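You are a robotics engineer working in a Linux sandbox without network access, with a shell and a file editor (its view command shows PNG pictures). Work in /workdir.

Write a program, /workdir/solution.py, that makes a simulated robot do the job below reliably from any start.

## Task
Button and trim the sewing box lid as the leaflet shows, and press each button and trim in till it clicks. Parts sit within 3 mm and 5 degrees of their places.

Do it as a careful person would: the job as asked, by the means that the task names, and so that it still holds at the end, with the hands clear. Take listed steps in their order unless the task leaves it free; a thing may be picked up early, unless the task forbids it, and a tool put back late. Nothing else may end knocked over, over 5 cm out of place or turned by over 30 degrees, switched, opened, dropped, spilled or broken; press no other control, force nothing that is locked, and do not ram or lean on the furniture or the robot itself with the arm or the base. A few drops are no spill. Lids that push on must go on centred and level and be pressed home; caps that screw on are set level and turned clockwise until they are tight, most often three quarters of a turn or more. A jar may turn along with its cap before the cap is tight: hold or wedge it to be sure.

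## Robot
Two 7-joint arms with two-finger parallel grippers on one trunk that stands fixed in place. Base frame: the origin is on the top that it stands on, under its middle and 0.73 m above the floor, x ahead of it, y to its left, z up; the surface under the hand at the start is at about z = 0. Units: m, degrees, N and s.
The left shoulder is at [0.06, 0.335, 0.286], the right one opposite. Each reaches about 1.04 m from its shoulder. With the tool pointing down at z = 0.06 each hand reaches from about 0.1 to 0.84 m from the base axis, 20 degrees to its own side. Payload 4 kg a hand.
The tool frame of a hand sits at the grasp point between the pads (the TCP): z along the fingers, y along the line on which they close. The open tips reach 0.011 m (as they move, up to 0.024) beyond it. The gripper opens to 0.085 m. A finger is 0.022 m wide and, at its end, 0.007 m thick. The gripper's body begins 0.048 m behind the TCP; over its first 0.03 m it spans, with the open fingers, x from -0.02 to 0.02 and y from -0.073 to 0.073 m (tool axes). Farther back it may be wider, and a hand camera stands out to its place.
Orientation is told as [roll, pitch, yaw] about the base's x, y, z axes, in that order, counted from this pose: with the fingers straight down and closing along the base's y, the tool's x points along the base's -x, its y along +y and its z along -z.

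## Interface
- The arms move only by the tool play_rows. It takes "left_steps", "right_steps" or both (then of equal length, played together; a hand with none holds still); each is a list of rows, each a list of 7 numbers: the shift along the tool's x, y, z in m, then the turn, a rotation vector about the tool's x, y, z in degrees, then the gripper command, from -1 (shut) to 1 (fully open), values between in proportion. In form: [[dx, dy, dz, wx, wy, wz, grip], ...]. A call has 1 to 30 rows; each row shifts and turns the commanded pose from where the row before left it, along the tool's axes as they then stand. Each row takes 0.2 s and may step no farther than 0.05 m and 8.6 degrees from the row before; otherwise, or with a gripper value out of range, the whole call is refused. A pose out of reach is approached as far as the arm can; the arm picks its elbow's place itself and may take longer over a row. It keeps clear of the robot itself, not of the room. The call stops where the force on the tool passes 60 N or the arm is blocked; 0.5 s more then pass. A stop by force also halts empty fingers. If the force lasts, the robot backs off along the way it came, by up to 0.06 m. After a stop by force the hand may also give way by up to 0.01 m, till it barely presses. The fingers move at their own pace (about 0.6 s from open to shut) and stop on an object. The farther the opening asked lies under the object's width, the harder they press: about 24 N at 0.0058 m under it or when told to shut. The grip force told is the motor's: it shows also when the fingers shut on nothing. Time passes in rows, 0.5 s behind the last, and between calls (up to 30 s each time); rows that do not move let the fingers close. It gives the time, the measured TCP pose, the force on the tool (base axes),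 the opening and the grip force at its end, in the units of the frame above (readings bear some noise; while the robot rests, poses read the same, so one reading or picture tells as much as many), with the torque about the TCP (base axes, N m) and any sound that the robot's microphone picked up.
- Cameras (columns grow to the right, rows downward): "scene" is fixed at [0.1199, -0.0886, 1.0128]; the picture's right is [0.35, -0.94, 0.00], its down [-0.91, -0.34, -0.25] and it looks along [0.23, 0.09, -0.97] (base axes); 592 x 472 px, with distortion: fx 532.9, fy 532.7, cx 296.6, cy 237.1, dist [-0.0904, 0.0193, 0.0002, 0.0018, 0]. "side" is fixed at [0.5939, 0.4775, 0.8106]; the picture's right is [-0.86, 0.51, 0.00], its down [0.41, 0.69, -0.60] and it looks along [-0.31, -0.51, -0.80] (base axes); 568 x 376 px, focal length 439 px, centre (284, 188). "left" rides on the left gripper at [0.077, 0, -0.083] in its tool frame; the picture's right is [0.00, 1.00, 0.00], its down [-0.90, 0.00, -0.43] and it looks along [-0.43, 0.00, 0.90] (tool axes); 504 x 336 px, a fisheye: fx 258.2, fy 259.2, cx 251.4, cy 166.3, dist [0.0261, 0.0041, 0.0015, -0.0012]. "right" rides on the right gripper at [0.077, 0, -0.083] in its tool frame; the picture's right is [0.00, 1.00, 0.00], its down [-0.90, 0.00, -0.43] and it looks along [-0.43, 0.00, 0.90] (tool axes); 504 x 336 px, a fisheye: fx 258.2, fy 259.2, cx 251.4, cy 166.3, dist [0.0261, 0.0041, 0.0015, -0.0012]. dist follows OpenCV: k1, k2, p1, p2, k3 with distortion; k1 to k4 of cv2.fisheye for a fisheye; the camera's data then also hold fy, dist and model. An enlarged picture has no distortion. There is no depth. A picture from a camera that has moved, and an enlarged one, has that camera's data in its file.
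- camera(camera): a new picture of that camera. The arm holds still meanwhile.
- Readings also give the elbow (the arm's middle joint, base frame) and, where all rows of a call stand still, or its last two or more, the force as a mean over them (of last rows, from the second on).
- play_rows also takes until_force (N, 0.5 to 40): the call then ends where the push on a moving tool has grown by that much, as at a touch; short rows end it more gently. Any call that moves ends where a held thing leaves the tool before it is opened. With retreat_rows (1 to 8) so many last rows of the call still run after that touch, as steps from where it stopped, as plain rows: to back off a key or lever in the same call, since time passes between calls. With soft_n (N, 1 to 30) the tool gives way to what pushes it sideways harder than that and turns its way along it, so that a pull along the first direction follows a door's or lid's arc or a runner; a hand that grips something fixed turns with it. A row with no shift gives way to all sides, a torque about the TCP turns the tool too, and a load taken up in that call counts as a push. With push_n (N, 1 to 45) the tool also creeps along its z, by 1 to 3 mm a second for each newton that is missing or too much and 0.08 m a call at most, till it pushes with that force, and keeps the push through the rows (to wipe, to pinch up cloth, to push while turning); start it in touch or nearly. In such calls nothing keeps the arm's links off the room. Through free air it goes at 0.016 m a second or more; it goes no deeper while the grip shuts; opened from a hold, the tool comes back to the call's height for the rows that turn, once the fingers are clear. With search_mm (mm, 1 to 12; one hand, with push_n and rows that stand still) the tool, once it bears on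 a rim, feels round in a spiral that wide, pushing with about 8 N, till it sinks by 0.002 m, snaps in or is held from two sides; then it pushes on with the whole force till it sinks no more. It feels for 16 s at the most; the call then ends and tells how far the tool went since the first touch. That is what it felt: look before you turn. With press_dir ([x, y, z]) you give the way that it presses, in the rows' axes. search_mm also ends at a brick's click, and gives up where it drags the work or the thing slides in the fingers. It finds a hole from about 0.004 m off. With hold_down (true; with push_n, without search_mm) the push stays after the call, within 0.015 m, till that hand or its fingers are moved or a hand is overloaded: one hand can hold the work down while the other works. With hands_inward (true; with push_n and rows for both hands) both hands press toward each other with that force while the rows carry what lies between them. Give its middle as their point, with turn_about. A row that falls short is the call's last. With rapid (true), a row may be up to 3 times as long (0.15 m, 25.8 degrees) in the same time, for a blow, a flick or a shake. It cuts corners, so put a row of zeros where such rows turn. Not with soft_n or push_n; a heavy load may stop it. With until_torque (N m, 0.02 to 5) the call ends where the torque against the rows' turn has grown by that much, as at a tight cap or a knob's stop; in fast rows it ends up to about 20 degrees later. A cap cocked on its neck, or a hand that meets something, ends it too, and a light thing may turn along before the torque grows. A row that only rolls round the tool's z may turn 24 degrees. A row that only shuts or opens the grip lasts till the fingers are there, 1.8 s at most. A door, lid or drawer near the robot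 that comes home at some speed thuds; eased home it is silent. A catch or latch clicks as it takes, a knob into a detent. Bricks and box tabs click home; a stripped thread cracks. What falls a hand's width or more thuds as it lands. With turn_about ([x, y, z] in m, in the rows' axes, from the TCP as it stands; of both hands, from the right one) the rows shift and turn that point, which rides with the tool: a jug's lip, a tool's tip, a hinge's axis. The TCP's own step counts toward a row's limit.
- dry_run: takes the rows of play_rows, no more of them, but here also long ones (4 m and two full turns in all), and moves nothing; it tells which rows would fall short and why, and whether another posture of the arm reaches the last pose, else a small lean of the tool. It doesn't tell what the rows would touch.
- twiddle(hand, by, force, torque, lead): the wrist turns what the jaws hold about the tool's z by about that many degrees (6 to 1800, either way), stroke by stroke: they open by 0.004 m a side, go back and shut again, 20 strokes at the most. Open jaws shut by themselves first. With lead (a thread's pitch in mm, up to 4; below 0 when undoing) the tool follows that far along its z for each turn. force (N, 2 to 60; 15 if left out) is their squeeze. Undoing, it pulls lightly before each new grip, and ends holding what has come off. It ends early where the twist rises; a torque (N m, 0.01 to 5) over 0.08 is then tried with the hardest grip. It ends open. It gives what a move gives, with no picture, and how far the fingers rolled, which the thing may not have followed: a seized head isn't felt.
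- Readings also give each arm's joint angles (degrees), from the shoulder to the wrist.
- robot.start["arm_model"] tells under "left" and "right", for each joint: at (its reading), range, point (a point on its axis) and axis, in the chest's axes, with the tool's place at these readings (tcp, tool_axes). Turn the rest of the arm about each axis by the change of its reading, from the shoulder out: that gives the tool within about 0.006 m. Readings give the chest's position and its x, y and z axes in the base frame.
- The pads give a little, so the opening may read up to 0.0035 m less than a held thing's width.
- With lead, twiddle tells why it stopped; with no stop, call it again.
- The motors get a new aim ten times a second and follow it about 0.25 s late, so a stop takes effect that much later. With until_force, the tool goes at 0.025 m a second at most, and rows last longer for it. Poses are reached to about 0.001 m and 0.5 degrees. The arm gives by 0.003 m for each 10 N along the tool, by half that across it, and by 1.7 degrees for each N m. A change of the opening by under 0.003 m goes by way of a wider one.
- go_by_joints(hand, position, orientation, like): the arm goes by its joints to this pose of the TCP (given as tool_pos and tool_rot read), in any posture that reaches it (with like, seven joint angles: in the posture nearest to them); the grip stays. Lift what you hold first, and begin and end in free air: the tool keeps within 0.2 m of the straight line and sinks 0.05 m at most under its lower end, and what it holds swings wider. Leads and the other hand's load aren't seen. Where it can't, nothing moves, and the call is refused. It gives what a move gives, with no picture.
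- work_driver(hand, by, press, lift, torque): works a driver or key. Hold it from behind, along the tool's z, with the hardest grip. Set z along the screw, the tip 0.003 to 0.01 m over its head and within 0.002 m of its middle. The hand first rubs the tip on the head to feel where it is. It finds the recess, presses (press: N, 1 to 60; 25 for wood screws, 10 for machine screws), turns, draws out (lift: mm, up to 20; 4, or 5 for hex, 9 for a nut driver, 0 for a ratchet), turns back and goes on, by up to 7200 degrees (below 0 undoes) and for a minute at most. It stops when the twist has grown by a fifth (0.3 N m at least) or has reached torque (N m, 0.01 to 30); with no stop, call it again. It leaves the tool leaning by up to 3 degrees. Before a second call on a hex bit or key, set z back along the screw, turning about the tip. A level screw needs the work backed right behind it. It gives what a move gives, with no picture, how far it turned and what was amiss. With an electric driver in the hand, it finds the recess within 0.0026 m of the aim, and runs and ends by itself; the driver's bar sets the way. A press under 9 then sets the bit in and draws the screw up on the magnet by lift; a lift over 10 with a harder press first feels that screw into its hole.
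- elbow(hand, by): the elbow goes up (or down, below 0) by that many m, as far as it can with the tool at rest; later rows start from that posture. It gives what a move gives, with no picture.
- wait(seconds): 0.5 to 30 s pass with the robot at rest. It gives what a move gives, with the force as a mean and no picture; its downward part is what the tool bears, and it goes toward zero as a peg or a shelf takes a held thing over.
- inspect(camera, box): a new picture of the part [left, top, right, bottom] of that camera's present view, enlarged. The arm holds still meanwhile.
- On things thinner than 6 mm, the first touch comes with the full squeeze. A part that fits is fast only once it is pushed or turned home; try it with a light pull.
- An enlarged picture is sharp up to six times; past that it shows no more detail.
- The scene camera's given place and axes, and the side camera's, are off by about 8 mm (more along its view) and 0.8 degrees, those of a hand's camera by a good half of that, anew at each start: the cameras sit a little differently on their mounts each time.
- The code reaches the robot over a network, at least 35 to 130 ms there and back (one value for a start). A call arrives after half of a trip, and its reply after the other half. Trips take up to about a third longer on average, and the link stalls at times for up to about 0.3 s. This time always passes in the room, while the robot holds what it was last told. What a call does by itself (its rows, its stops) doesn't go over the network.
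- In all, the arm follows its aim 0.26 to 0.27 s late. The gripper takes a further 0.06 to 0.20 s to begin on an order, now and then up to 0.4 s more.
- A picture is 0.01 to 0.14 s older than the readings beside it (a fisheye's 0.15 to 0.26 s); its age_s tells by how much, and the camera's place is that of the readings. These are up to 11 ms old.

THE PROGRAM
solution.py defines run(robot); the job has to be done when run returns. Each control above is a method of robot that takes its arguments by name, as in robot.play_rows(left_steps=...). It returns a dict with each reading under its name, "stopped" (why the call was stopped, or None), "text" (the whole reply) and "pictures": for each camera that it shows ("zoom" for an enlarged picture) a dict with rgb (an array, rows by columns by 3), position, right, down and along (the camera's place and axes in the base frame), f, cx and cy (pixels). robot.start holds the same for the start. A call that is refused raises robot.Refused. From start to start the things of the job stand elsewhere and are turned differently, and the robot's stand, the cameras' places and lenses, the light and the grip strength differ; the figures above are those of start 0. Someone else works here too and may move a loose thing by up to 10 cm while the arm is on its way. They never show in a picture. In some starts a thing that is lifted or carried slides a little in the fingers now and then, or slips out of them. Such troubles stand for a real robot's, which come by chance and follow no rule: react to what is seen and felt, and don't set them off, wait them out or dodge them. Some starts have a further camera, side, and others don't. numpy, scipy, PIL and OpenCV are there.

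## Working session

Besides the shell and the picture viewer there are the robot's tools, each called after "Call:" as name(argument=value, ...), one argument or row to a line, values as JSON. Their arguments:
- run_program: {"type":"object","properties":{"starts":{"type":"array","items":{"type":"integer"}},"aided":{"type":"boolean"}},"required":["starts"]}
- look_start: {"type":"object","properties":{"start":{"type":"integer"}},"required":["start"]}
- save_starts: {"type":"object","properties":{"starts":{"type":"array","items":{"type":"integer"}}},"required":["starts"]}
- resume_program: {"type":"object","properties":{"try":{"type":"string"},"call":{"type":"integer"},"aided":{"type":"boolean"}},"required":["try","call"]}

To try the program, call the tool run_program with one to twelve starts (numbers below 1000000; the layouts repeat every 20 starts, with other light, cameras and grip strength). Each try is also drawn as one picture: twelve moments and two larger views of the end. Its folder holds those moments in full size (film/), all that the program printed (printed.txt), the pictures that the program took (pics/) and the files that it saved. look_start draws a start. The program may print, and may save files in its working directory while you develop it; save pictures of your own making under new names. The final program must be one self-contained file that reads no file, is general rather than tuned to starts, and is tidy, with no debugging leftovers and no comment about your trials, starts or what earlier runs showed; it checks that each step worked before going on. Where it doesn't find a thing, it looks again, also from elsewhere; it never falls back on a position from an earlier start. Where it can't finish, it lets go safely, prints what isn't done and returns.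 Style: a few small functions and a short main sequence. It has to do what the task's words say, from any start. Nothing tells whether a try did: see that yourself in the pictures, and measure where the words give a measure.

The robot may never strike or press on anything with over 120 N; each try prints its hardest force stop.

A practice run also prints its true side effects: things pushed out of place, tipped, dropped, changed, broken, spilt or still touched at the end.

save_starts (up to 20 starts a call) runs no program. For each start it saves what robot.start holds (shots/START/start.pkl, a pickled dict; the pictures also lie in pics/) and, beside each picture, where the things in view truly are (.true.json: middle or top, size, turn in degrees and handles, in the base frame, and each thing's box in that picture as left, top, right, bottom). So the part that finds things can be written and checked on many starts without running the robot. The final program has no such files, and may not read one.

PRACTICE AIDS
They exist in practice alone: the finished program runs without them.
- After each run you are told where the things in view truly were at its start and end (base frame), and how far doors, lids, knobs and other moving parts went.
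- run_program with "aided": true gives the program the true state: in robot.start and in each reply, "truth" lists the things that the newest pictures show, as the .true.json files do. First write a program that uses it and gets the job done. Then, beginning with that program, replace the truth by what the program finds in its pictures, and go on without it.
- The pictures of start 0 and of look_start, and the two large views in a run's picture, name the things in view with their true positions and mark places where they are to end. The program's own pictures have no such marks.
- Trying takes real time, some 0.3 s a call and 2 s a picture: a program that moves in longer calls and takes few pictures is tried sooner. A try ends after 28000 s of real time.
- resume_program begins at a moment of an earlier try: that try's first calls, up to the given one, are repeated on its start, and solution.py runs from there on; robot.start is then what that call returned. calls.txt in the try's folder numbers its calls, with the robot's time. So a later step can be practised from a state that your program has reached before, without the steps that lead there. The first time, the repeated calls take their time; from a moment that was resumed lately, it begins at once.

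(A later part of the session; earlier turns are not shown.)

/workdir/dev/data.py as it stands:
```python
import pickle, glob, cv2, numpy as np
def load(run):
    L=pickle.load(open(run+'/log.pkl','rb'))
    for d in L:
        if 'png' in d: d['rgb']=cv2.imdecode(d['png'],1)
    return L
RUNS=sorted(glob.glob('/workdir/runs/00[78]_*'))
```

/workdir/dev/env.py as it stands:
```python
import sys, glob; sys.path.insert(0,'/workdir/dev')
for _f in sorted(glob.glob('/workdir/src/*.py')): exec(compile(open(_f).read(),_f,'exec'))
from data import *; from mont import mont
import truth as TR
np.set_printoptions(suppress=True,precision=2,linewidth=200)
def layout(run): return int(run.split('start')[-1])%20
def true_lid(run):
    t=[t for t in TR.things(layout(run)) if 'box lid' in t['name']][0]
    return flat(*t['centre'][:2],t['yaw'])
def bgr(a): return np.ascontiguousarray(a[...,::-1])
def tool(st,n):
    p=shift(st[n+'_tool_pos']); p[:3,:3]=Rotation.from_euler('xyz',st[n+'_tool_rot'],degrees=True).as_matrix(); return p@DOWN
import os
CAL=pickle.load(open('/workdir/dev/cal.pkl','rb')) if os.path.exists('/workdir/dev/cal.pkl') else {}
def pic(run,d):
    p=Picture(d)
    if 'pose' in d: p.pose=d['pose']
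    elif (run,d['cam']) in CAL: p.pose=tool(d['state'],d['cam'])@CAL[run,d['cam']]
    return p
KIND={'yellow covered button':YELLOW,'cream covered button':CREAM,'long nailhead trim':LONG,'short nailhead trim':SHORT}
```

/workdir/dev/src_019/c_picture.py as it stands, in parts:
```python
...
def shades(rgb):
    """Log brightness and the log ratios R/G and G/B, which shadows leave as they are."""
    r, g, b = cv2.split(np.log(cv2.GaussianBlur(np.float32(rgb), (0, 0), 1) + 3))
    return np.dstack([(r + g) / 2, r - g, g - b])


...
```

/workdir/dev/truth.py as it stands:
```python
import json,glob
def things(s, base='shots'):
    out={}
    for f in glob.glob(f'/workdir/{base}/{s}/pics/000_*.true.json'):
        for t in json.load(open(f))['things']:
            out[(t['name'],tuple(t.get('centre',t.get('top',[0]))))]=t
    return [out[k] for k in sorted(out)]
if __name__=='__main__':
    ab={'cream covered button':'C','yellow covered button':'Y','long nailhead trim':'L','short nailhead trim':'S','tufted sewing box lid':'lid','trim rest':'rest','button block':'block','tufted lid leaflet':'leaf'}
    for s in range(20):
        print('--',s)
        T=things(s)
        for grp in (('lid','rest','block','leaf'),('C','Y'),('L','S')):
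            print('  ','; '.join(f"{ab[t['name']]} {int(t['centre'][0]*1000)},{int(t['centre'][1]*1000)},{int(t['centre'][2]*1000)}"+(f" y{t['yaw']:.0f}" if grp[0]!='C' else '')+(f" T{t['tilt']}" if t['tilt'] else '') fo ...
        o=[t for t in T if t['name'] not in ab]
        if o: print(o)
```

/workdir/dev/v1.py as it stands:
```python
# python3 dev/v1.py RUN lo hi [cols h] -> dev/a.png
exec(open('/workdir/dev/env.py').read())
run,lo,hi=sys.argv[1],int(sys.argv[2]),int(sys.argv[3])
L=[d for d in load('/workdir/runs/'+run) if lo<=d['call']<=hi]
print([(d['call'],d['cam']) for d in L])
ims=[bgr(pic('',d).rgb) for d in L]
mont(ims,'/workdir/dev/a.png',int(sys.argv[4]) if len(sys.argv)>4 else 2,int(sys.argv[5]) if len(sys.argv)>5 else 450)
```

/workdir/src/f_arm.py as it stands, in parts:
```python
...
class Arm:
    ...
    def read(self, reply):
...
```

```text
truly, at the start (base frame, m): tufted sewing box lid middle [0.357, -0.071, 0.019], turned -86.0 degrees; cream covered button middle [0.461, 0.257, 0.014], turned 106.0 degrees; yellow covered button middle [0.49, 0.045, 0.014], turned 2.0 degrees; cream covered button middle [0.273, 0.204, 0.014], turned 29.0 degrees; cream covered button middle [0.49, -0.005, 0.014], turned 4.0 degrees; yellow covered button middle [0.2, -0.141, 0.014], turned 24.0 degrees; cream covered button middle [0.104, 0.008, 0.014], turned -53.0 degrees; yellow covered button middle [0.177, 0.178, 0.014], turned 116.0 degrees; yellow covered button middle [0.507, 0.187, 0.014], turned -26.0 degrees; long nailhead trim middle [0.375, -0.241, 0.017], turned -3.0 degrees; long nailhead trim middle [0.371, -0.32, 0.017], turned -3.0 degrees; short nailhead trim middle [0.373, -0.28, 0.017], turned -93.0 degrees; short nailhead trim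 middle [0.37, -0.36, 0.017], turned -93.0 degrees; tufted lid leaflet middle [0.616, -0.103, 0.133], turned -91.0 degrees; red remnant middle [0.506, -0.509, 0.013], its own corners [[0.442, -0.446, 0.001], [0.417, -0.566, 0.003], [0.566, -0.594, 0.001], [0.598, -0.435, 0.009]], 39% lying open; blue remnant middle [0.31, -0.51, 0.013], its own corners [[0.208, -0.428, 0.005], [0.234, -0.59, 0.001], [0.364, -0.6, 0.001], [0.371, -0.431, 0.001]], 38% lying open
truly, at the end (base frame, m): tufted sewing box lid middle [0.357, -0.071, 0.019], turned -86.0 degrees; cream covered button middle [0.32, -0.143, 0.028], turned -12.0 degrees; yellow covered button middle [0.359, -0.106, 0.028], turned 8.0 degrees; cream covered button middle [0.395, 0.002, 0.028], turned 32.0 degrees; cream covered button middle [0.403, -0.138, 0.028], turned 20.0 degrees; yellow covered button middle [0.355, -0.036, 0.028], turned 49.0 degrees; cream covered button middle [0.311, -0.003, 0.028], turned -45.0 degrees; yellow covered button middle [0.315, -0.073, 0.028], turned -134.0 degrees; yellow covered button middle [0.399, -0.068, 0.028], turned 16.0 degrees; long nailhead trim middle [0.274, -0.076, 0.027], turned -87.0 degrees; long nailhead trim middle [0.306, -0.281, 0.017], turned 11.0 degrees; short nailhead trim middle [0.364, -0.189, 0.027], turned -87.0 degrees; short nailhead trim middle [0.35, 0.047, 0.027], turned -86.0 degrees; blue remnant middle [0.31, -0.51, 0.013], its own corners [[0.208, -0.428, 0.005], [0.234, -0.59, 0.001], [0.364, -0.6, 0.001], [0.371, -0.431, 0.001]], 38% lying open; side stretcher middle [0.331, 0.565, 0.012], turned -90.0 degrees; short footstool rail middle [0.406, 0.58, 0.01], turned -90.0 degrees
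Looking again: the yellow button slipped out of the fingers.
Looking again: the yellow button slipped out of the fingers.
Looking again: the yellow button slipped out of the fingers.
Looking again: the fingers met something on their way to the yellow button.
Looking again: the fingers met something on their way to the yellow button.
Looking again: the fingers met something on their way to the yellow button.
Looking again: the fingers met something on their way to the yellow button.
Looking again: the cream button slipped out of the fingers.
Looking again: the cream button slipped out of the fingers.
Looking again: the long trim slipped out of the fingers.
Looking again: the fingers met something on their way to the long trim.
Looking again: the long trim slipped out of the fingers.
Looking again: the long trim cannot be taken the right way up.
Looking again: the long trim slipped out of the fingers.
Looking again: the long trim is not where it was.
Looking again: it found no way there; nothing moved.
Looking again: the long trim slipped out of the fingers.
Looking again: the long trim slipped out of the fingers.
Looking again: there is no long trim at that place.
Looking again: there is no long trim at that place.
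Looking again: there is no long trim at that place.
Looking again: there is no long trim at that place.
Looking again: there is no long trim at that place.
Looking again: there is no long trim at that place.
Looking again: there is no long trim at that place.
Looking again: there is no long trim at that place.
Looking again: there is no long trim at that place.
Looking again: there is no long trim at that place.
Looking again: there is no long trim at that place.
Looking again: there is no long trim at that place.
Looking again: there is no long trim at that place.
Looking again: there is no long trim at that place.
Looking again: there is no long trim at that place.
Looking again: there is no long trim at that place.
Looking again: the fingers met something on their way to the short trim.
Looking again: the fingers met something on their way to the short trim.
Looking again: the fingers met something on their way to the short trim.
Looking again: the fingers met something on their way to the short trim.
Not done: long trim.

start 56: the program ran to its end; ended at 1521 s after 845 calls; force stops 0; side effects: none; picture: runs/022_start56/film.png
truly, at the start (base frame, m): tufted sewing box lid middle [0.35, -0.058, 0.019], turned -91.0 degrees; cream covered button middle [0.505, 0.16, 0.014], turned 137.0 degrees; yellow covered button middle [0.162, 0.156, 0.014], turned 102.0 degrees; cream covered button middle [0.363, 0.202, 0.014], turned -98.0 degrees; cream covered button middle [0.495, 0.09, 0.014], turned -86.0 degrees; yellow covered button middle [0.505, 0.289, 0.014], turned -20.0 degrees; cream covered button middle [0.156, -0.049, 0.014], turned -48.0 degrees; yellow covered button middle [0.209, 0.076, 0.014], turned 102.0 degrees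; yellow covered button middle [0.424, 0.216, 0.014], turned -88.0 degrees; long nailhead trim middle [0.376, -0.237, 0.017], turned 7.0 degrees; long nailhead trim middle [0.386, -0.317, 0.017], turned 7.0 degrees; short nailhead trim middle [0.381, -0.277, 0.017], turned -83.0 degrees; short nailhead trim middle [0.419, -0.409, 0.01], turned -99.0 degrees; red remnant middle [0.506, -0.509, 0.013], its own corners [[0.443, -0.447, 0.001], [0.417, -0.566, 0.003], [0.566, -0.594, 0.001], [0.598, -0.435, 0.009]], 39% lying open; button block middle [0.356, 0.135, 0.01], turned -90.0 degrees; tufted lid leaflet middle [0.628, -0.1, 0.133], turned -91.0 degrees
truly, at the end (base frame, m): tufted sewing box lid middle [0.35, -0.058, 0.019], turned -91.0 degrees; cream covered button middle [0.309, 0.013, 0.028], turned 136.0 degrees; yellow covered button middle [0.35, -0.023, 0.028], turned 104.0 degrees; cream covered button middle [0.306, -0.127, 0.028], turned -95.0 degrees; cream covered button middle [0.39, -0.129, 0.028], turned 178.0 degrees; yellow covered button middle [0.392, -0.059, 0.028], turned -25.0 degrees; cream covered button middle [0.393, 0.011, 0.028], turned -46.0 degrees; yellow covered button middle [0.349, -0.093, 0.028], turned -91.0 degrees; yellow covered button middle [0.308, -0.057, 0.028], turned -88.0 degrees; long nailhead trim middle [0.433, -0.06, 0.027], turned 89.0 degrees; long nailhead trim middle [0.267, -0.056, 0.027], turned 89.0 degrees; short nailhead trim middle [0.352, 0.06, 0.027], turned 89.0 degrees; short nailhead trim middle [0.347, -0.176, 0.027], turned -91.0 degrees; blue remnant middle [0.31, -0.51, 0.013], its own corners [[0.208, -0.428, 0.005], [0.234, -0.59, 0.001], [0.364, -0.6, 0.001], [0.371, -0.431, 0.001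]], 38% lying open; side stretcher middle [0.331, 0.565, 0.012], turned -90.0 degrees; short footstool rail middle [0.406, 0.58, 0.01], turned -90.0 degrees
Looking again: the yellow button is not where it was.
Looking again: the short trim slipped out of the fingers.
Looking again: the short trim slipped out of the fingers.
Looking again: the short trim slipped out of the fingers.
Looking again: the short trim slipped out of the fingers.
Looking again: the short trim slipped out of the fingers.
Looking again: the short trim slipped out of the fingers.
Looking again: the short trim slipped out of the fingers.
Looking again: the short trim slipped out of the fingers.
All buttons and trims are pressed home.
```

```bash
cd /workdir; cat runs/022_*/trace.txt | grep -c "INJECTED"; grep -h "measure_lid\| drag " runs/022_start21/trace.txt | cut -c1-100 | awk '{k=$3 $4 $5; if(k!=p) print; p=k}' | head -12; grep -c " drag " runs/022_*/trace.txt | tr '\n' ' '
```

```text
132
[28 53s] measure_lid [ 356.5 -175.3] 90.01
[44 83s] measure_lid [ 356.3 -175. ] 89.94
[49 94s] measure_lid [ 355.8 -174.8] 90.07
[198 354s] measure_lid [ 386.5 -173.8] 90.89
[215 391s] measure_lid [ 386.4 -174. ] 90.86
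[485 851s] measure_lid [ 386.8 -174. ] 90.83
[560 960s] measure_lid [ 386.7 -174.1] 90.89
[719 1184s] measure_lid [ 386.6 -173.9] 90.92
[1057 1652s] measure_lid [ 386.8 -174.1] 90.83
[1552 2516s] measure_lid [ 386.  -173.6] 91.16
[1633 2661s] measure_lid [ 385.7 -173.3] 91.18
[1768 2901s] measure_lid [ 386.2 -173.6] 91.10
runs/022_start20/trace.txt:2 runs/022_start21/trace.txt:0 runs/022_start22/trace.txt:1 runs/022_start24/trace.txt:0 runs/022_start26/trace.txt:6 runs/022_start27/trace.txt:1 runs/022_start31/trace.txt:0 runs/022_start35/trace.txt:9 runs/022_start37/trace.txt:11 runs/022_start56/trace.txt:0 
```

```bash
cd /workdir && tr() { awk -v a=$2 -v b=$3 '{n=substr($1,2)+0; if(n>=a&&n<=b) print}' runs/$1/trace.txt | sed 's/  */ /g; s/in row [0-9]* (.* hand): //' | cut -c1-${4:-140}; }; declare -f tr | sed 's/^tr/trc/' > dev/trc.sh; tr 022_start21 150 200; echo; grep -n "not where" -B2 runs/022_start{21,22,31}/trace.txt | grep -v "not where" | sed 's/  */ /g' | cut -d- -f3- | cut -c1-150
```

```text
[163 277s] fit_part yellow button n3 match 0.42 [389.6 -30.4 13.9] tilt 178.2 err [-0.4 -0.4 -0.1] true tilt 180
[168 288s] follow match 0.62 moved(tool) [ 0.8 0.1 -0.9] by 1.2 [389.7 -29.8 14.8] tilt 178.8 err [-0.3 0.2 0.8] true tilt 180
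[172 298s] pick right w 4.2 lean in hand 180 at [-6.4 0. 28.1] [389. -23.2 106.7] lean 0 yaw -90
[182 315s] follow match 0.22 moved(tool) [ 0.7 -0.4 -0.2] by 6.7 [384.6 3.6 220.3] tilt 94.9 err [ 0.6 -0.4 0.3] true tilt 90
[189 334s] hand_over left w 21.0 at [ 0.1 0. 24.8]
[193 343s] sees_hole False
[198 354s] measure_lid [ 386.5 -173.8] 90.89

[1809 2966s] fit_part long trim n3 match 0.13 [ 301.2 -175.3 33.7] tilt 95.4 err [ 0.2 -0.3 0.7] true tilt 90
[1814 2978s] follow match 0.06 moved(tool) [-1.8 -0.8 -3.3] by 3.8 [ 300.5 -177.1 36.6] tilt 86.2 err [-0.5 -2.1 3.6] true tilt 90

[1235 2174s] fit_part long trim n3 match 0.12 [ 381.6 -318.3 19.9] tilt 84.2 err [-0.4 0.7 -1.1] true tilt 90
[1240 2185s] follow match 0.09 moved(tool) [-2.7 -0.1 -4. ] by 7.3 [ 379.4 -318.6 24.7] tilt 82.7 err [-2.6 0.4 3.7] true tilt 90

[1013 1898s] fit_part long trim n3 match 0.12 [ 437.7 -174.8 33.8] tilt 92.1 err [-0.3 0.2 0.8] true tilt 90
[1018 1910s] follow match 0.05 moved(tool) [-3.5 -1.6 -4.5] by 5.3 [ 436.1 -178.3 38.2] tilt 84.7 err [-1.9 -3.3 5.2] true tilt 90
```

```bash
cd /workdir && . dev/trc.sh; python3 - <<'E'
import pickle,numpy as np
L=pickle.load(open('/workdir/runs/022_start21/log.pkl','rb')); p=None
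for d in L:
    for t in d['truth'] or []:
        if 'box lid' in t['name']:
            c=np.round(np.array(t['centre'])*1000)[:2]
            if p is None or abs(c-p).max()>1: print(d['call'],c, 'prev pic',q if p is not None else '')
            p=c; q=d['call']
E
trc 022_start21 100 152
```

```text
2 [ 356. -175.] prev pic 
108 [ 386. -174.] prev pic 97
[103 178s] pick left w 4.1 lean in hand 180 at [-0.3 -0. 29. ] [ 233.5 -150.9 104.4] lean 0 yaw 30
[104 182s] left stop: None | heard thud [373.9 72. 209.3] F [0.4, 0.5, 0.1] w 0.0098
[104 182s] INJECTED DROP SETBACK yellow button
[105 183s] hand_over SETBACK the yellow button slipped out of the fingers
[119 195s] fit_part yellow button n3 match 0.55 [341.5 20.8 33.9] tilt 179.0 err [ 0.5 -0.2 -0.1] true tilt 180
[124 206s] follow match 0.53 moved(tool) [-0.8 0.2 1.5] by 0.4 [342.2 21.1 32.4] tilt 179.6 err [ 1.2 0.1 -1.6] true tilt 180
[130 217s] pick left w 4.0 lean in hand 180 at [-0.2 0. 27.4] [341.5 20.3 105.3] lean 0 yaw -0
[139 235s] follow match 0.29 moved(tool) [ 0.1 0. -0.5] by 3.2 [390.4 -2. 219.6] tilt 89.9 err [0.4 1. 0.6] true tilt 90
[147 256s] hand_over right w 21.1 at [-0.1 0. 25.1]
[148 257s] right stop: None | heard thud [ 388.3 -106.9 194.3] F [0.1, 0.5, -0.1] w 0.0255
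[148 257s] INJECTED DROP SETBACK yellow button
[149 258s] insert SETBACK the yellow button slipped out of the fingers
```

```bash
cd /workdir && . dev/trc.sh; trc 022_start21 88 100; sed -n '98,104p' runs/022_start21/calls.txt | cut -c1-140; python3 dev/v1.py 022_start21 84 110 6 200
```

```text
[92 154s] fit_part yellow button n3 match 0.55 [ 234.5 -150.4 13.6] tilt 178.3 err [-0.5 -0.4 -0.4] true tilt 180
[97 165s] follow match 0.63 moved(tool) [ 0.3 -0.1 -0.1] by 0.2 [ 234.4 -150.4 13.7] tilt 179.8 err [-0.6 -0.4 -0.3] true tilt 180
98 170.8 s play_rows
99 172.0 s play_rows
100 173.1 s play_rows
101 174.3 s play_rows
102 175.3 s play_rows
103 177.6 s play_rows
104 182.1 s play_rows
[(84, 'left'), (86, 'left'), (89, 'left'), (92, 'left'), (97, 'left'), (108, 'left')]
```

View /workdir/dev/a.png

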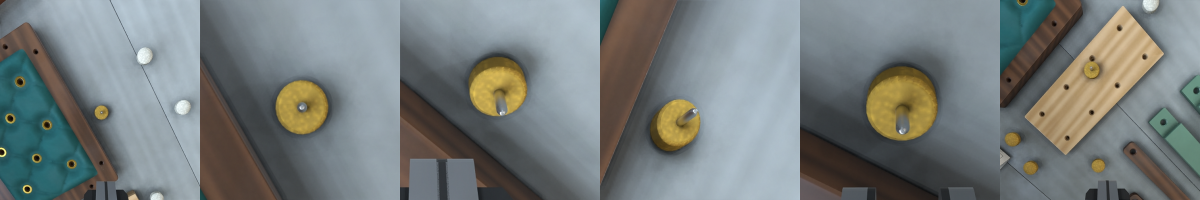

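```bash
cd /workdir && . dev/trc.sh; n=$(grep "INJECTED.*cream" runs/022_start22/trace.txt | tail -1 | cut -d' ' -f1 | tr -d '['); echo $n; trc 022_start22 $n $((n+110)) 130; python3 dev/v1.py 022_start22 $n $((n+22)) 6 200; cp dev/a.png dev/b.png;  n=$(grep "INJECTED.*long" runs/022_start37/trace.txt | tail -1 | cut -d' ' -f1 | tr -d '['); trc 022_start37 $n $((n+40)) 130; python3 dev/v1.py 022_start37 $n $((n+22)) 6 200; python3 -c "
import cv2,numpy as np
a,b=cv2.imread('dev/a.png'),cv2.imread('dev/b.png'); w=max(a.shape[1],b.shape[1]); cv2.imwrite('dev/a.png',np.vstack([np.pad(i,((0,0),(0,w-i.shape[1]),(0,0))) for i in (b,a)]))"
```

```text
660
[660 1266s] INJECTED DROP SETBACK cream button
[661 1267s] insert SETBACK the cream button slipped out of the fingers
[673 1279s] fit_part cream button n3 match 0.07 [409.1 -81.9 40.7] tilt 113.6 err [0.1 0.1 0.7] true tilt 113
[673 1279s] examine SETBACK what lies there is no loose cream button
[676 1286s] measure_lid [ 380.8 -157.6] 92.29
[680 1291s] survey cream button [[340, -90], [273, -361], [248, 441], [529, 243], [538, 3], [540, -60], [535, -277], [332, -300], 
[691 1307s] fit_part cream button n3 match 0.18 [336. -89.8 26.9] tilt 2.8 err [-0. -0.8 -1.1] true tilt 0
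[695 1319s] right stop: force as w | heard None [336. -89.2 64.9] F [0.0, -0.1, 0.8] w 0.0002
[701 1330s] right stop: force as w | heard None [336. -89.7 64.8] F [1.1, 0.1, 2.0] w 0.0002
[703 1333s] press_home DONE cream button 
[717 1351s] fit_part cream button n3 match -0.03 [ 272.5 -400.9 28.8] tilt 57.8 err [ -68.5 -171.9 0.8] true tilt 0
[717 1351s] examine SETBACK what lies there is no loose cream button
[732 1374s] fit_part cream button n3 match -0.06 [264.4 461.6 26.4] tilt 48.4 err [-71.6 550.6 -1.6] true tilt 0
[732 1374s] examine SETBACK what lies there is no loose cream button
[736 1386s] measure_lid [ 381.5 -158. ] 92.22
[(665, 'right'), (667, 'right'), (670, 'right'), (673, 'right'), (676, 'right'), (678, 'scene'), (679, 'scene'), (680, 'scene')]
[1081 2030s] INJECTED DROP SETBACK long trim
[1082 2031s] hand_over SETBACK the long trim slipped out of the fingers
[1096 2045s] fit_part long trim n3 match 0.14 [230.7 -74.6 10.1] tilt 178.5 err [-0.3 0.4 0.1] true tilt 180
[1101 2056s] follow match 0.16 moved(tool) [-0.3 -0.6 -0.6] by 1.1 [231.2 -74.3 10.7] tilt 178.8 err [0.2 0.7 0.7] true tilt 180
[1105 2068s] pick left w 13.9 lean in hand 180 at [40.3 -0. 15.9] [226.3 -35.7 105.2] lean 0 yaw 96
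[1115 2088s] follow match 0.08 moved(tool) [0.4 0.1 0.8] by 4.2 [390.3 6.7 179.7] tilt 89.4 err [ 0.3 -0.3 -0.3] true tilt 90
[(1085, 'left'), (1088, 'left'), (1090, 'left'), (1093, 'left'), (1096, 'left'), (1101, 'left')]
```

View /workdir/dev/a.png

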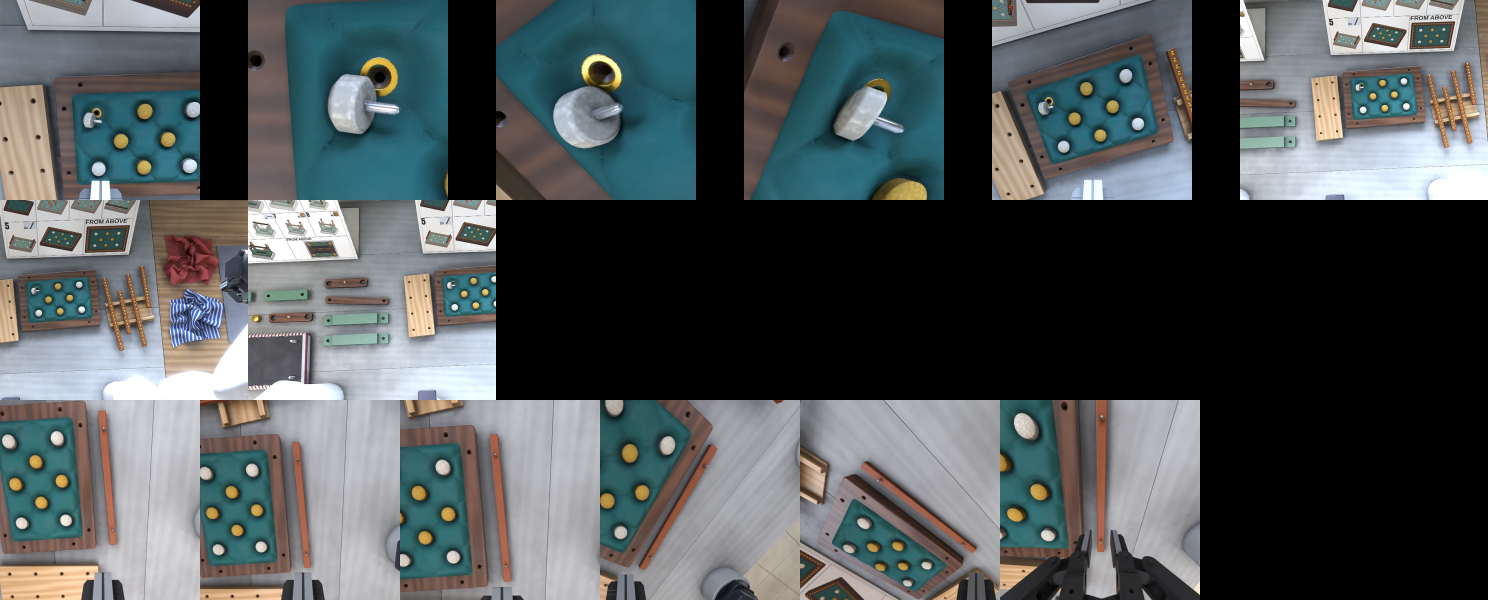

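```bash
cd /workdir && . dev/trc.sh; cat > /tmp/t.py <<'E'
exec(open('/workdir/dev/env.py').read())
L=load('/workdir/runs/022_start22')
for d in L:
    if d['cam']=='right' and (d['call']<12 or 660<=d['call']<=691):
        p=pic('',d); h,w=p.rgb.shape[:2]; s=shades(p.rgb)[h//2-15:h//2+15,w//2-15:w//2+15].reshape(-1,3); print(d['call'],p.cast,np.median(s,0),p.rgb[h//2,w//2])
E
python3 /tmp/t.py; trc 022_start37 1116 1200 150 | head -24
```

```text
4 [ 0.   -0.05 -0.07] [4.58 0.15 0.15] [104  83  73]
665 [ 0.   -0.06 -0.07] [ 4.01 -0.83 -0.12] [38 89 99]
667 [0.   0.13 0.  ] [ 5.32 -0.05 -0.06] [195 204 218]
670 [0.   0.17 0.03] [ 4.73 -0.08 -0.06] [108 116 123]
673 [0.   0.2  0.06] [ 3.57 -0.8  -0.15] [13 35 41]
676 [ 0.   -0.07 -0.09] [ 4.17 -0.81 -0.15] [ 40  96 113]
683 [ 0.   -0.08 -0.11] [ 4.15 -0.79 -0.12] [34 82 91]
685 [0.   0.16 0.03] [ 5.37 -0.05 -0.06] [215 225 238]
688 [0.   0.19 0.06] [ 5.41 -0.06 -0.08] [216 231 248]
691 [ 0.   -0.04 -0.02] [ 4.81 -0.04  0.02] [128 133 131]
[1122 2107s] hand_over right w 14.1 at [-0.2 0. 26.3]
[1126 2118s] sees_hole True
[1129 2126s] right stop: force as w | heard snap [274.2 -75.6 52.6] F [-0.8, 0.3, 0.9] w 0.014
[1129 2126s] push_in True off [-0.7 0.2 0.3] snap
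[1131 2129s] insert [ 0. 83.] [275.1 -74.3 78.6] lean 0 yaw -87
[1136 2139s] right stop: force as w | heard None [269.1 15.5 60. ] F [-0.5, -0.5, 1.1] w 0.0
[1140 2149s] right stop: force as w | heard None [ 280.4 -167. 59.9] F [0.2, -0.4, -0.3] w 0.0
[1142 2152s] press_home DONE long trim snap
[1145 2155s] measure_lid [357.8 -70.6] 93.51
```

```bash
cd /workdir && . dev/trc.sh; cat dev/env.py | grep -A8 "^def pic"; cat > /tmp/t.py <<'E'
exec(open('/workdir/dev/env.py').read())
np.set_printoptions(precision=2,suppress=True)
def est(rgb,c,spreads):
    tints=shades(rgb[::3,::3]).reshape(-1,3)*[0,1,1]
    for s in spreads: c=np.median(np.vstack([c,tints[norm(tints-c,axis=1)<s][::5]]),0)
    return c
rows=[]
for run in sorted(glob.glob('/workdir/runs/022_*')+glob.glob('/workdir/runs/015_*')):
    L=pickle.load(open(run+'/log.pkl','rb'))
    for cam in ('left','right','scene'):
        D=[cv2.imdecode(d['png'],1) for d in [d for d in L if d['cam']==cam][:90:3 if cam!='scene' else 1]]
        c0=est(D[0],np.zeros(3),(.2,.12,.08)); old=np.array([est(i,np.zeros(3),(.2,.12,.08)) for i in D[1:]]); new=np.array([est(i,c0,(.1,.08)) for i in D[1:]])
        m=np.median(old,0); rows.append([norm(c0-m),np.percentile(norm(old-m,axis=1),80),norm(old-m,axis=1).max(),np.percentile(norm(new-m,axis=1),80),norm(new-m,axis=1).max(),norm(m)])
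rows=np.array(rows); print('first-vs-median, old p80, old max, new p80, new max, size'); print(np.percentile(rows,[50,90,100],axis=0))
E
python3 /tmp/t.py; n=$(grep -m1 "no long trim" runs/022_start37/trace.txt | cut -d' ' -f1 | tr -d '['); trc 022_start37 1146 $((n+10)) 150; python3 dev/v1.py 022_start37 1146 $((n+1)) 5 280
```

```text
def pic(run,d):
    p=Picture(d)
    if 'pose' in d: p.pose=d['pose']
    elif (run,d['cam']) in CAL: p.pose=tool(d['state'],d['cam'])@CAL[run,d['cam']]
    return p
KIND={'yellow covered button':YELLOW,'cream covered button':CREAM,'long nailhead trim':LONG,'short nailhead trim':SHORT}
first-vs-median, old p80, old max, new p80, new max, size
[[0.03 0.03 0.06 0.03 0.05 0.04]
 [0.08 0.06 0.15 0.06 0.12 0.1 ]
 [0.17 0.16 0.35 0.13 0.25 0.17]]
[1205 2256s] survey long trim [[442, -65], [323, -272]]
[1208 2261s] examine SETBACK there is no long trim at that place
[1211 2264s] measure_lid [357.5 -70.5] 93.48
[(1147, 'scene'), (1148, 'scene'), (1149, 'scene'), (1152, 'left'), (1155, 'left'), (1158, 'left'), (1161, 'right'), (1165, 'left'), (1168, 'left'), (1171, 'left'), (1174, 'left'), (1177, 'left'), (1180, 'left'), (1184, 'right'), (1187, 'right'), (1190, 'right'), (1193, 'right'), (1196, 'right'), (1199, 'right'), (1202, 'right'), (1205, 'right'), (1208, 'right')]
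```

View /workdir/dev/a.png

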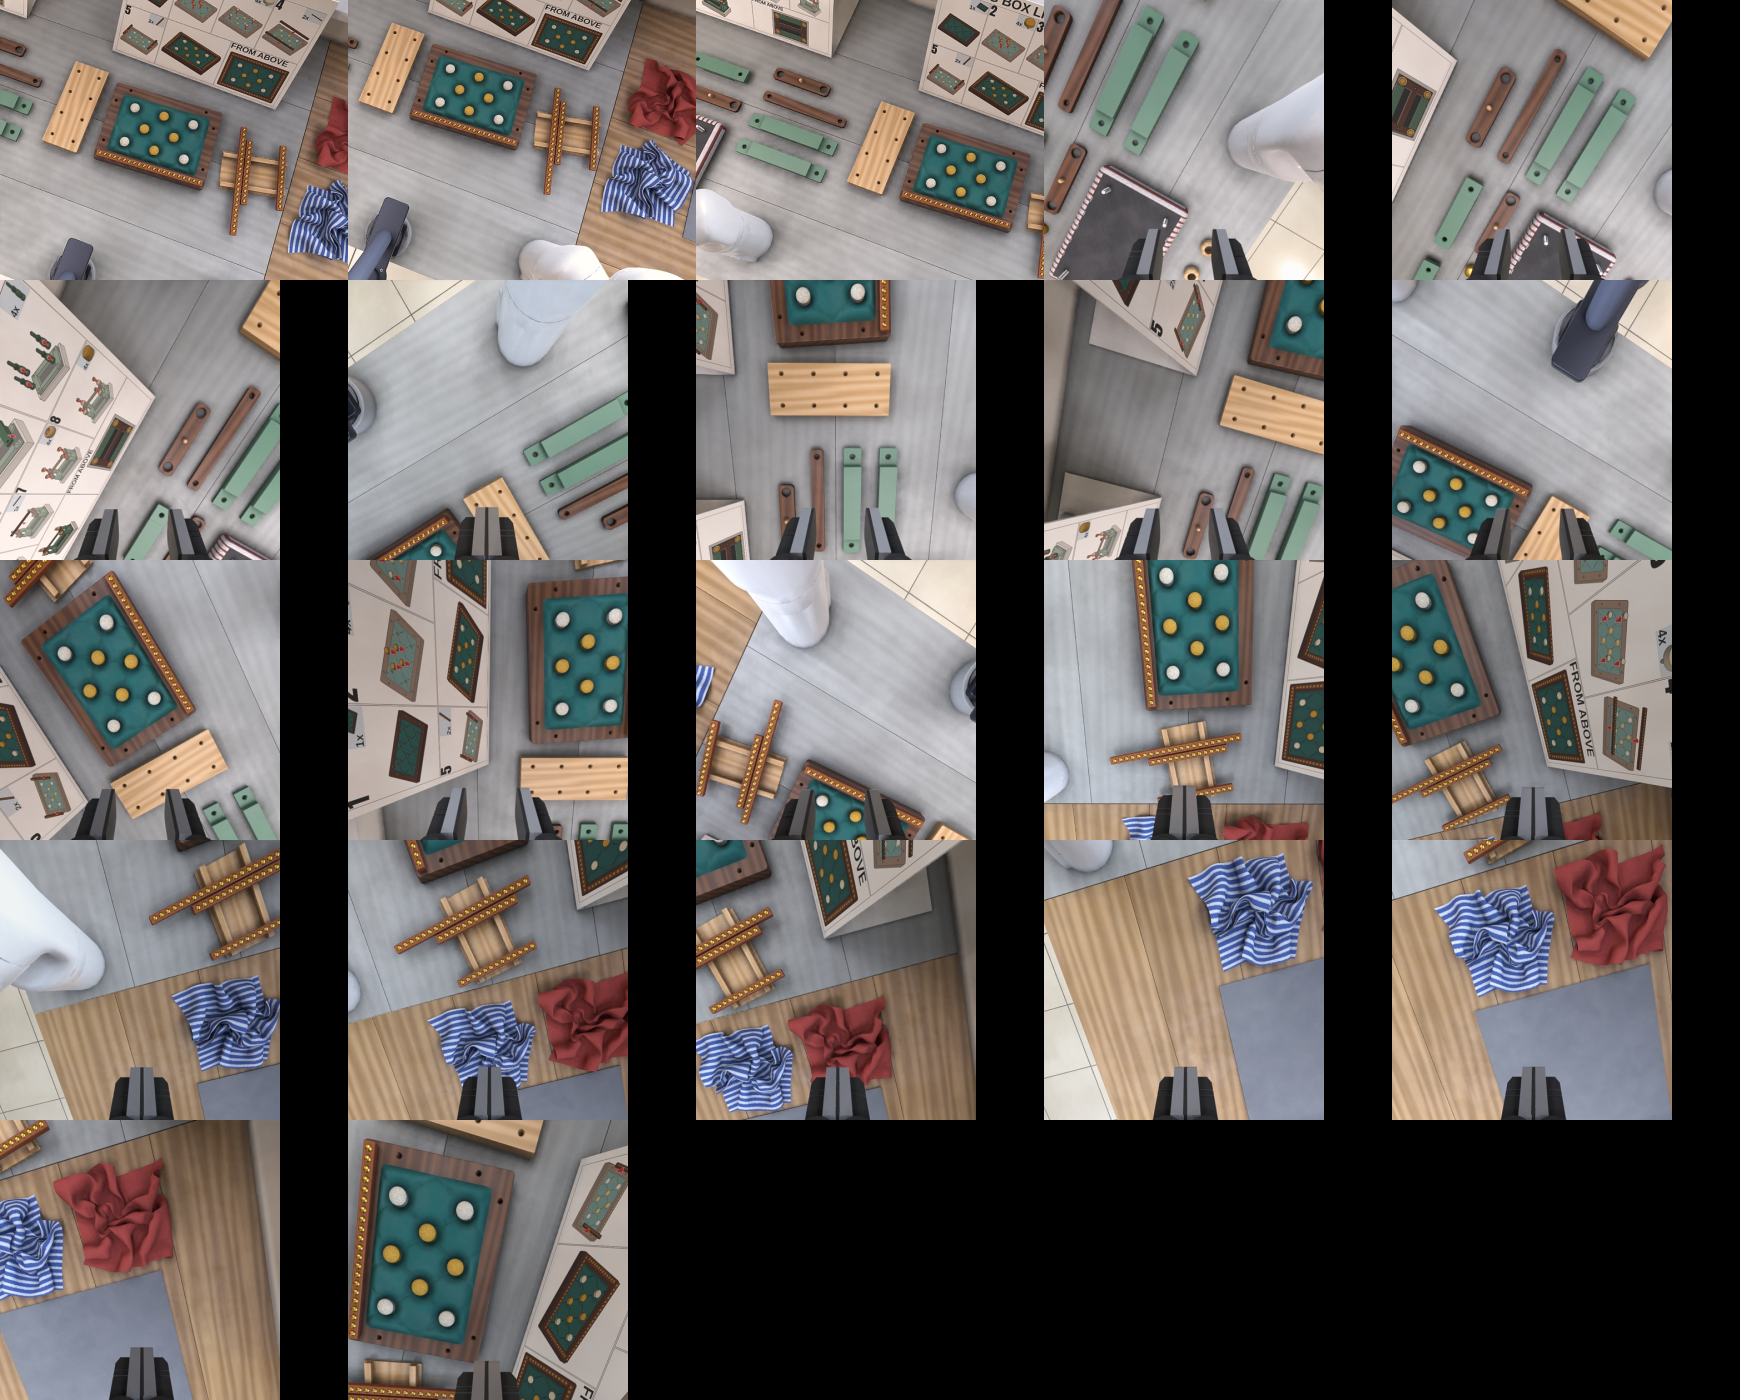

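```bash
cd /workdir && . dev/trc.sh; for s in 35 37 26; do echo == $s; grep -h -B4 " drag " runs/022_start$s/trace.txt | grep "fit_part\| drag \|stop" | sed 's/  */ /g; s/in row [0-9]* (.* hand): //; s/n3 match//; s/SETBACK//; s/stop: force as wa* | heard None//; s/lid-frame.*//; s/ F \[.*//; s/fit_part //; s/ [0-9]*s\]/]/' | paste - - - | cut -c1-200; done; grep -h -B3 "examine SETBACK it found no way\|hand_over SETBACK it found\|insert SETBACK it found\|pick SETBACK it found" runs/022_*/trace.txt | grep -v REFUSED | sed 's/  */ /g' | cut -c1-330 | grep "travel" | head -5
```

```text
== 35
[390] long trim  0.12 [246. -74.5 7.1] tilt 85.9 err [ 1. -0.5 0.1] true tilt 90	[394] left  [ 244.7 -166.8 37.8]	[396] drag  way [-43.5 11.7 0. ] 
[666] long trim  0.11 [ 392. -216.6 7.2] tilt 97.2 err [-1. 9.4 0.2] true tilt 90	[670] right  [ 483.8 -222.4 37.8]	[672] drag  way [-45. 0. 0.] 
[683] long trim  0.10 [ 350.2 -216.6 6.8] tilt 100.4 err [-0.8 9.4 -0.2] true tilt 90	[687] right  [ 442.7 -222.3 37.8]	[689] drag  way [45. -0. 0.] 
[700] long trim  0.11 [ 390.4 -216.5 6.3] tilt 96.6 err [-0.6 9.5 -0.7] true tilt 90	[704] right  [ 436.1 -221.7 37.9]	[706] drag  way [45. -0. 0.] 
[890] short trim  0.14 [359.7 74.7 8.1] tilt 178.9 err [-0.3 -0.3 -1.9] true tilt 180	[894] left  [384.2 76.9 33.8]	[896] drag  way [45. -0. 0.] 
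[907] short trim  0.15 [399.7 75.7 8.3] tilt 179.6 err [-0.3 0.7 -1.7] true tilt 180	[911] left  [425.2 76.8 33.7]	[913] drag  way [-45. 0. 0.] 
[924] short trim  0.14 [358.3 74.8 8.2] tilt 179.3 err [-0.7 0.8 -1.8] true tilt 180	[928] left  [407.6 76.8 42.7]	[930] drag  way [-45. 0. 0.] 
[941] short trim  0.14 [342.7 75.5 8.7] tilt 179.1 err [-1.3 1.5 -0.3] true tilt 180	[945] left  [342.7 74.9 34. ]	[947] drag  way [-45. 0. 0.] 
[986] right  [249.7 72.3 38.1]	[1001] short trim  0.16 [299.4 74.1 8.6] tilt 179.4 err [-0.6 0.1 -1.4] true tilt 180	[1005] right  [249.3 72.1 42.9]
[1007] drag  way [-45. 0. 0.] 		
== 37
[328] right  [470.5 -32.7 37. ]	[341] yellow button  0.46 [462.8 -20.6 8.4] tilt 57.8 err [-0.2 0.4 0.4] true tilt 57	[345] right  [466.2 -24.4 45.7]
[347] drag  way [ 14.3 -42.7 0. ] 	[386] right  [474.4 -25.7 44.4]	[399] yellow button  0.42 [464.9 -27.7 10.3] tilt 90.6 err [-0.1 0.3 0.3] true tilt 90
[403] right  [470.2 -31.9 44.5]	[405] drag  way [ 40.3 -20.1 0. ] 	[804] long trim  0.11 [ 364.2 -215.3 6.4] tilt 83.9 err [ 0.2 0.7 -0.6] true tilt 90
[808] right  [ 455.7 -213.9 37.8]	[810] drag  way [-44.9 -2.8 0. ] 	[821] long trim  0.11 [ 327.5 -217.3 6.1] tilt 84.6 err [ 0.5 0.7 -0.9] true tilt 90
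[825] right  [ 419.2 -215.1 37.9]	[827] drag  way [44.1 -8.9 0. ] 	[838] long trim  0.10 [ 356.2 -222.7 7. ] tilt 92.0 err [0.2 0.3 0. ] true tilt 90
[842] right  [ 448.7 -215.2 37.7]	[844] drag  way [44.9 2.8 0. ] 	[855] long trim  0.11 [ 394.3 -219.8 5.9] tilt 84.1 err [ 0.3 1.2 -1.1] true tilt 90
[859] right  [ 485.5 -212. 37.9]	[861] drag  way [-44.9 -2.8 0. ] 	[872] long trim  0.10 [ 353.5 -221.4 6.8] tilt 84.4 err [ 0.5 0.6 -0.2] true tilt 90
[876] right  [ 444.9 -213.8 37.9]	[878] drag  way [-44.9 -2.8 0. ] 	[889] long trim  0.11 [ 319.2 -222.7 6.4] tilt 84.6 err [ 0.2 1.3 -0.6] true tilt 90
[893] right  [ 365.2 -216.6 37.8]	[895] drag  way [-44.9 -2.8 0. ] 	[1054] long trim  0.15 [253.8 -76.3 9.5] tilt 0.2 err [-0.2 -0.3 -0.5] true tilt 0
[1058] left  [ 253.5 -168. 42.8]	[1060] drag  way [-44.9 -2.8 0. ] 	[1970] left  [ 345. -286.6 50. ]
[1983] short trim  0.24 [ 344.6 -286.4 16.4] tilt 3.3 err [-0.4 0.6 -0.6] true tilt 0	[1987] right  [ 393.6 -277.6 49.8]	[1989] drag  way [-42.7 -14.2 0. ] 
[2025] left  [ 319.8 -295.5 49.7]	[2039] short trim  0.24 [ 320.3 -296.5 16. ] tilt 1.2 err [ 0.3 0.5 -1. ] true tilt 0	[2043] right  [ 368.3 -287.7 49.7]
[2045] drag  way [44.9 2.7 0. ] 		
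== 26
[145] left  [321.5 -28.3 38.2]	[159] yellow button  0.47 [323.6 -19.9 10.5] tilt 90.3 err [-0.4 0.1 0.5] true tilt 90	[163] right  [327.5 -26.7 44.5]
[165] drag  way [45. 1.3 0. ] 	[519] cream button  0.25 [362.5 -37. 11. ] tilt 88.9 err [-0.5 -0. 0. ] true tilt 90	[523] right  [369.3 -36.6 45. ]
[525] drag  way [43.1 12.9 0. ] 	[585] cream button  0.23 [279.5 -35.5 10.9] tilt 90.4 err [-0.5 -0.5 -0.1] true tilt 90	[589] left  [285.6 -32.5 44.8]
[591] drag  way [-39.6 21.4 0. ] 	[608] left  [284.7 -13.4 45.4]	[621] cream button  0.31 [268. -29.2 7.6] tilt 57.6 err [ 0. -0.2 -0.4] true tilt 58
[626] left stop: force as was | heard None [272.8 -25.8 45.9]	[628] drag  way [-38.3 -23.6 0. ] 	[1198] right  [341.4 -26.5 33.3]
[1213] long trim  0.11 [382.9 -24.6 6.8] tilt 83.7 err [ 0.9 -0.6 -0.2] true tilt 90	[1217] right  [290.2 -21.2 37.8]	[1219] drag  way [45. 1.3 0. ] 
[1254] right  [372.6 -25.9 34.9]	[1266] long trim  0.11 [402.6 -23.9 6.3] tilt 83.5 err [-0.4 -0.9 -0.7] true tilt 90	[1270] right  [357. -24. 37.9]
[1272] drag  way [-45. -1.3 0. ] 		
[285 513s] travel SETBACK it found no way there; nothing moved left [320.4 553.3 314. ] lean 0 yaw -80 -> [389.5 97.7 201.6] lean 100 yaw 0 0.21812020705911028 0.05026144580443517 [-36.4 5.2 5. 99.8 -0.6 74.9 -58.5] [-11.7 65.7 0. 123.2 -77.3 98. -81.4] ['fit', 'w', 'hand_over', 'travel']
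[1091 2005s] travel SETBACK it found no way there; nothing moved right [ 419.6 -214.9 155.7] lean 0 yaw -88 -> [390. -66.5 286.5] lean 45 yaw -0 0.07682070163566355 0.15133004725182536 [ 15.8 20.7 -2.5 112.4 1.4 47. 72.9] [ 8.6 11.7 0. 116.1 -54.8 58.9 -155.8] ['fit', 'w', 'hand_over', 'travel']
[464 875s] travel SETBACK it found no way there; nothing moved left [329.2 69.7 104.7] lean 6 yaw 95 -> [390. 66.5 286.5] lean 45 yaw -0 0.024831350566031626 0.15600646625779452 [ 40.5 24. 0. 120.9 -7.9 31.2 51.6] [ 8.6 11.7 0. 116.1 -54.8 58.9 -155.8] ['fit', 'w', 'hand_over', 'travel']
[764 1490s] travel SETBACK it found no way there; nothing moved left [448.5 36.3 104.8] lean 0 yaw 172 -> [390. 66.5 286.5] lean 45 yaw -0 0.03306334006173295 0.11663765488350492 [ 37.2 37. 0.3 94.4 -0.1 49. -28.9] [ 8.6 11.7 0. 116.1 -54.8 58.9 -155.8] ['fit', 'w', 'hand_over', 'travel']
[973 1800s] travel SETBACK it found no way there; nothing moved right [329.1 -29. 106.4] lean 23 yaw 4 -> [390. -94. 220.] lean 90 yaw -0 0.03022502823630488 0.07853171172484325 [ 35.2 25.4 3.4 125.4 -51.8 28.4 -161.9] [-11.7 53.8 0. 126.7 -78.3 89.9 -89.5] ['fit', 'w', 'hand_over', 'travel']
```

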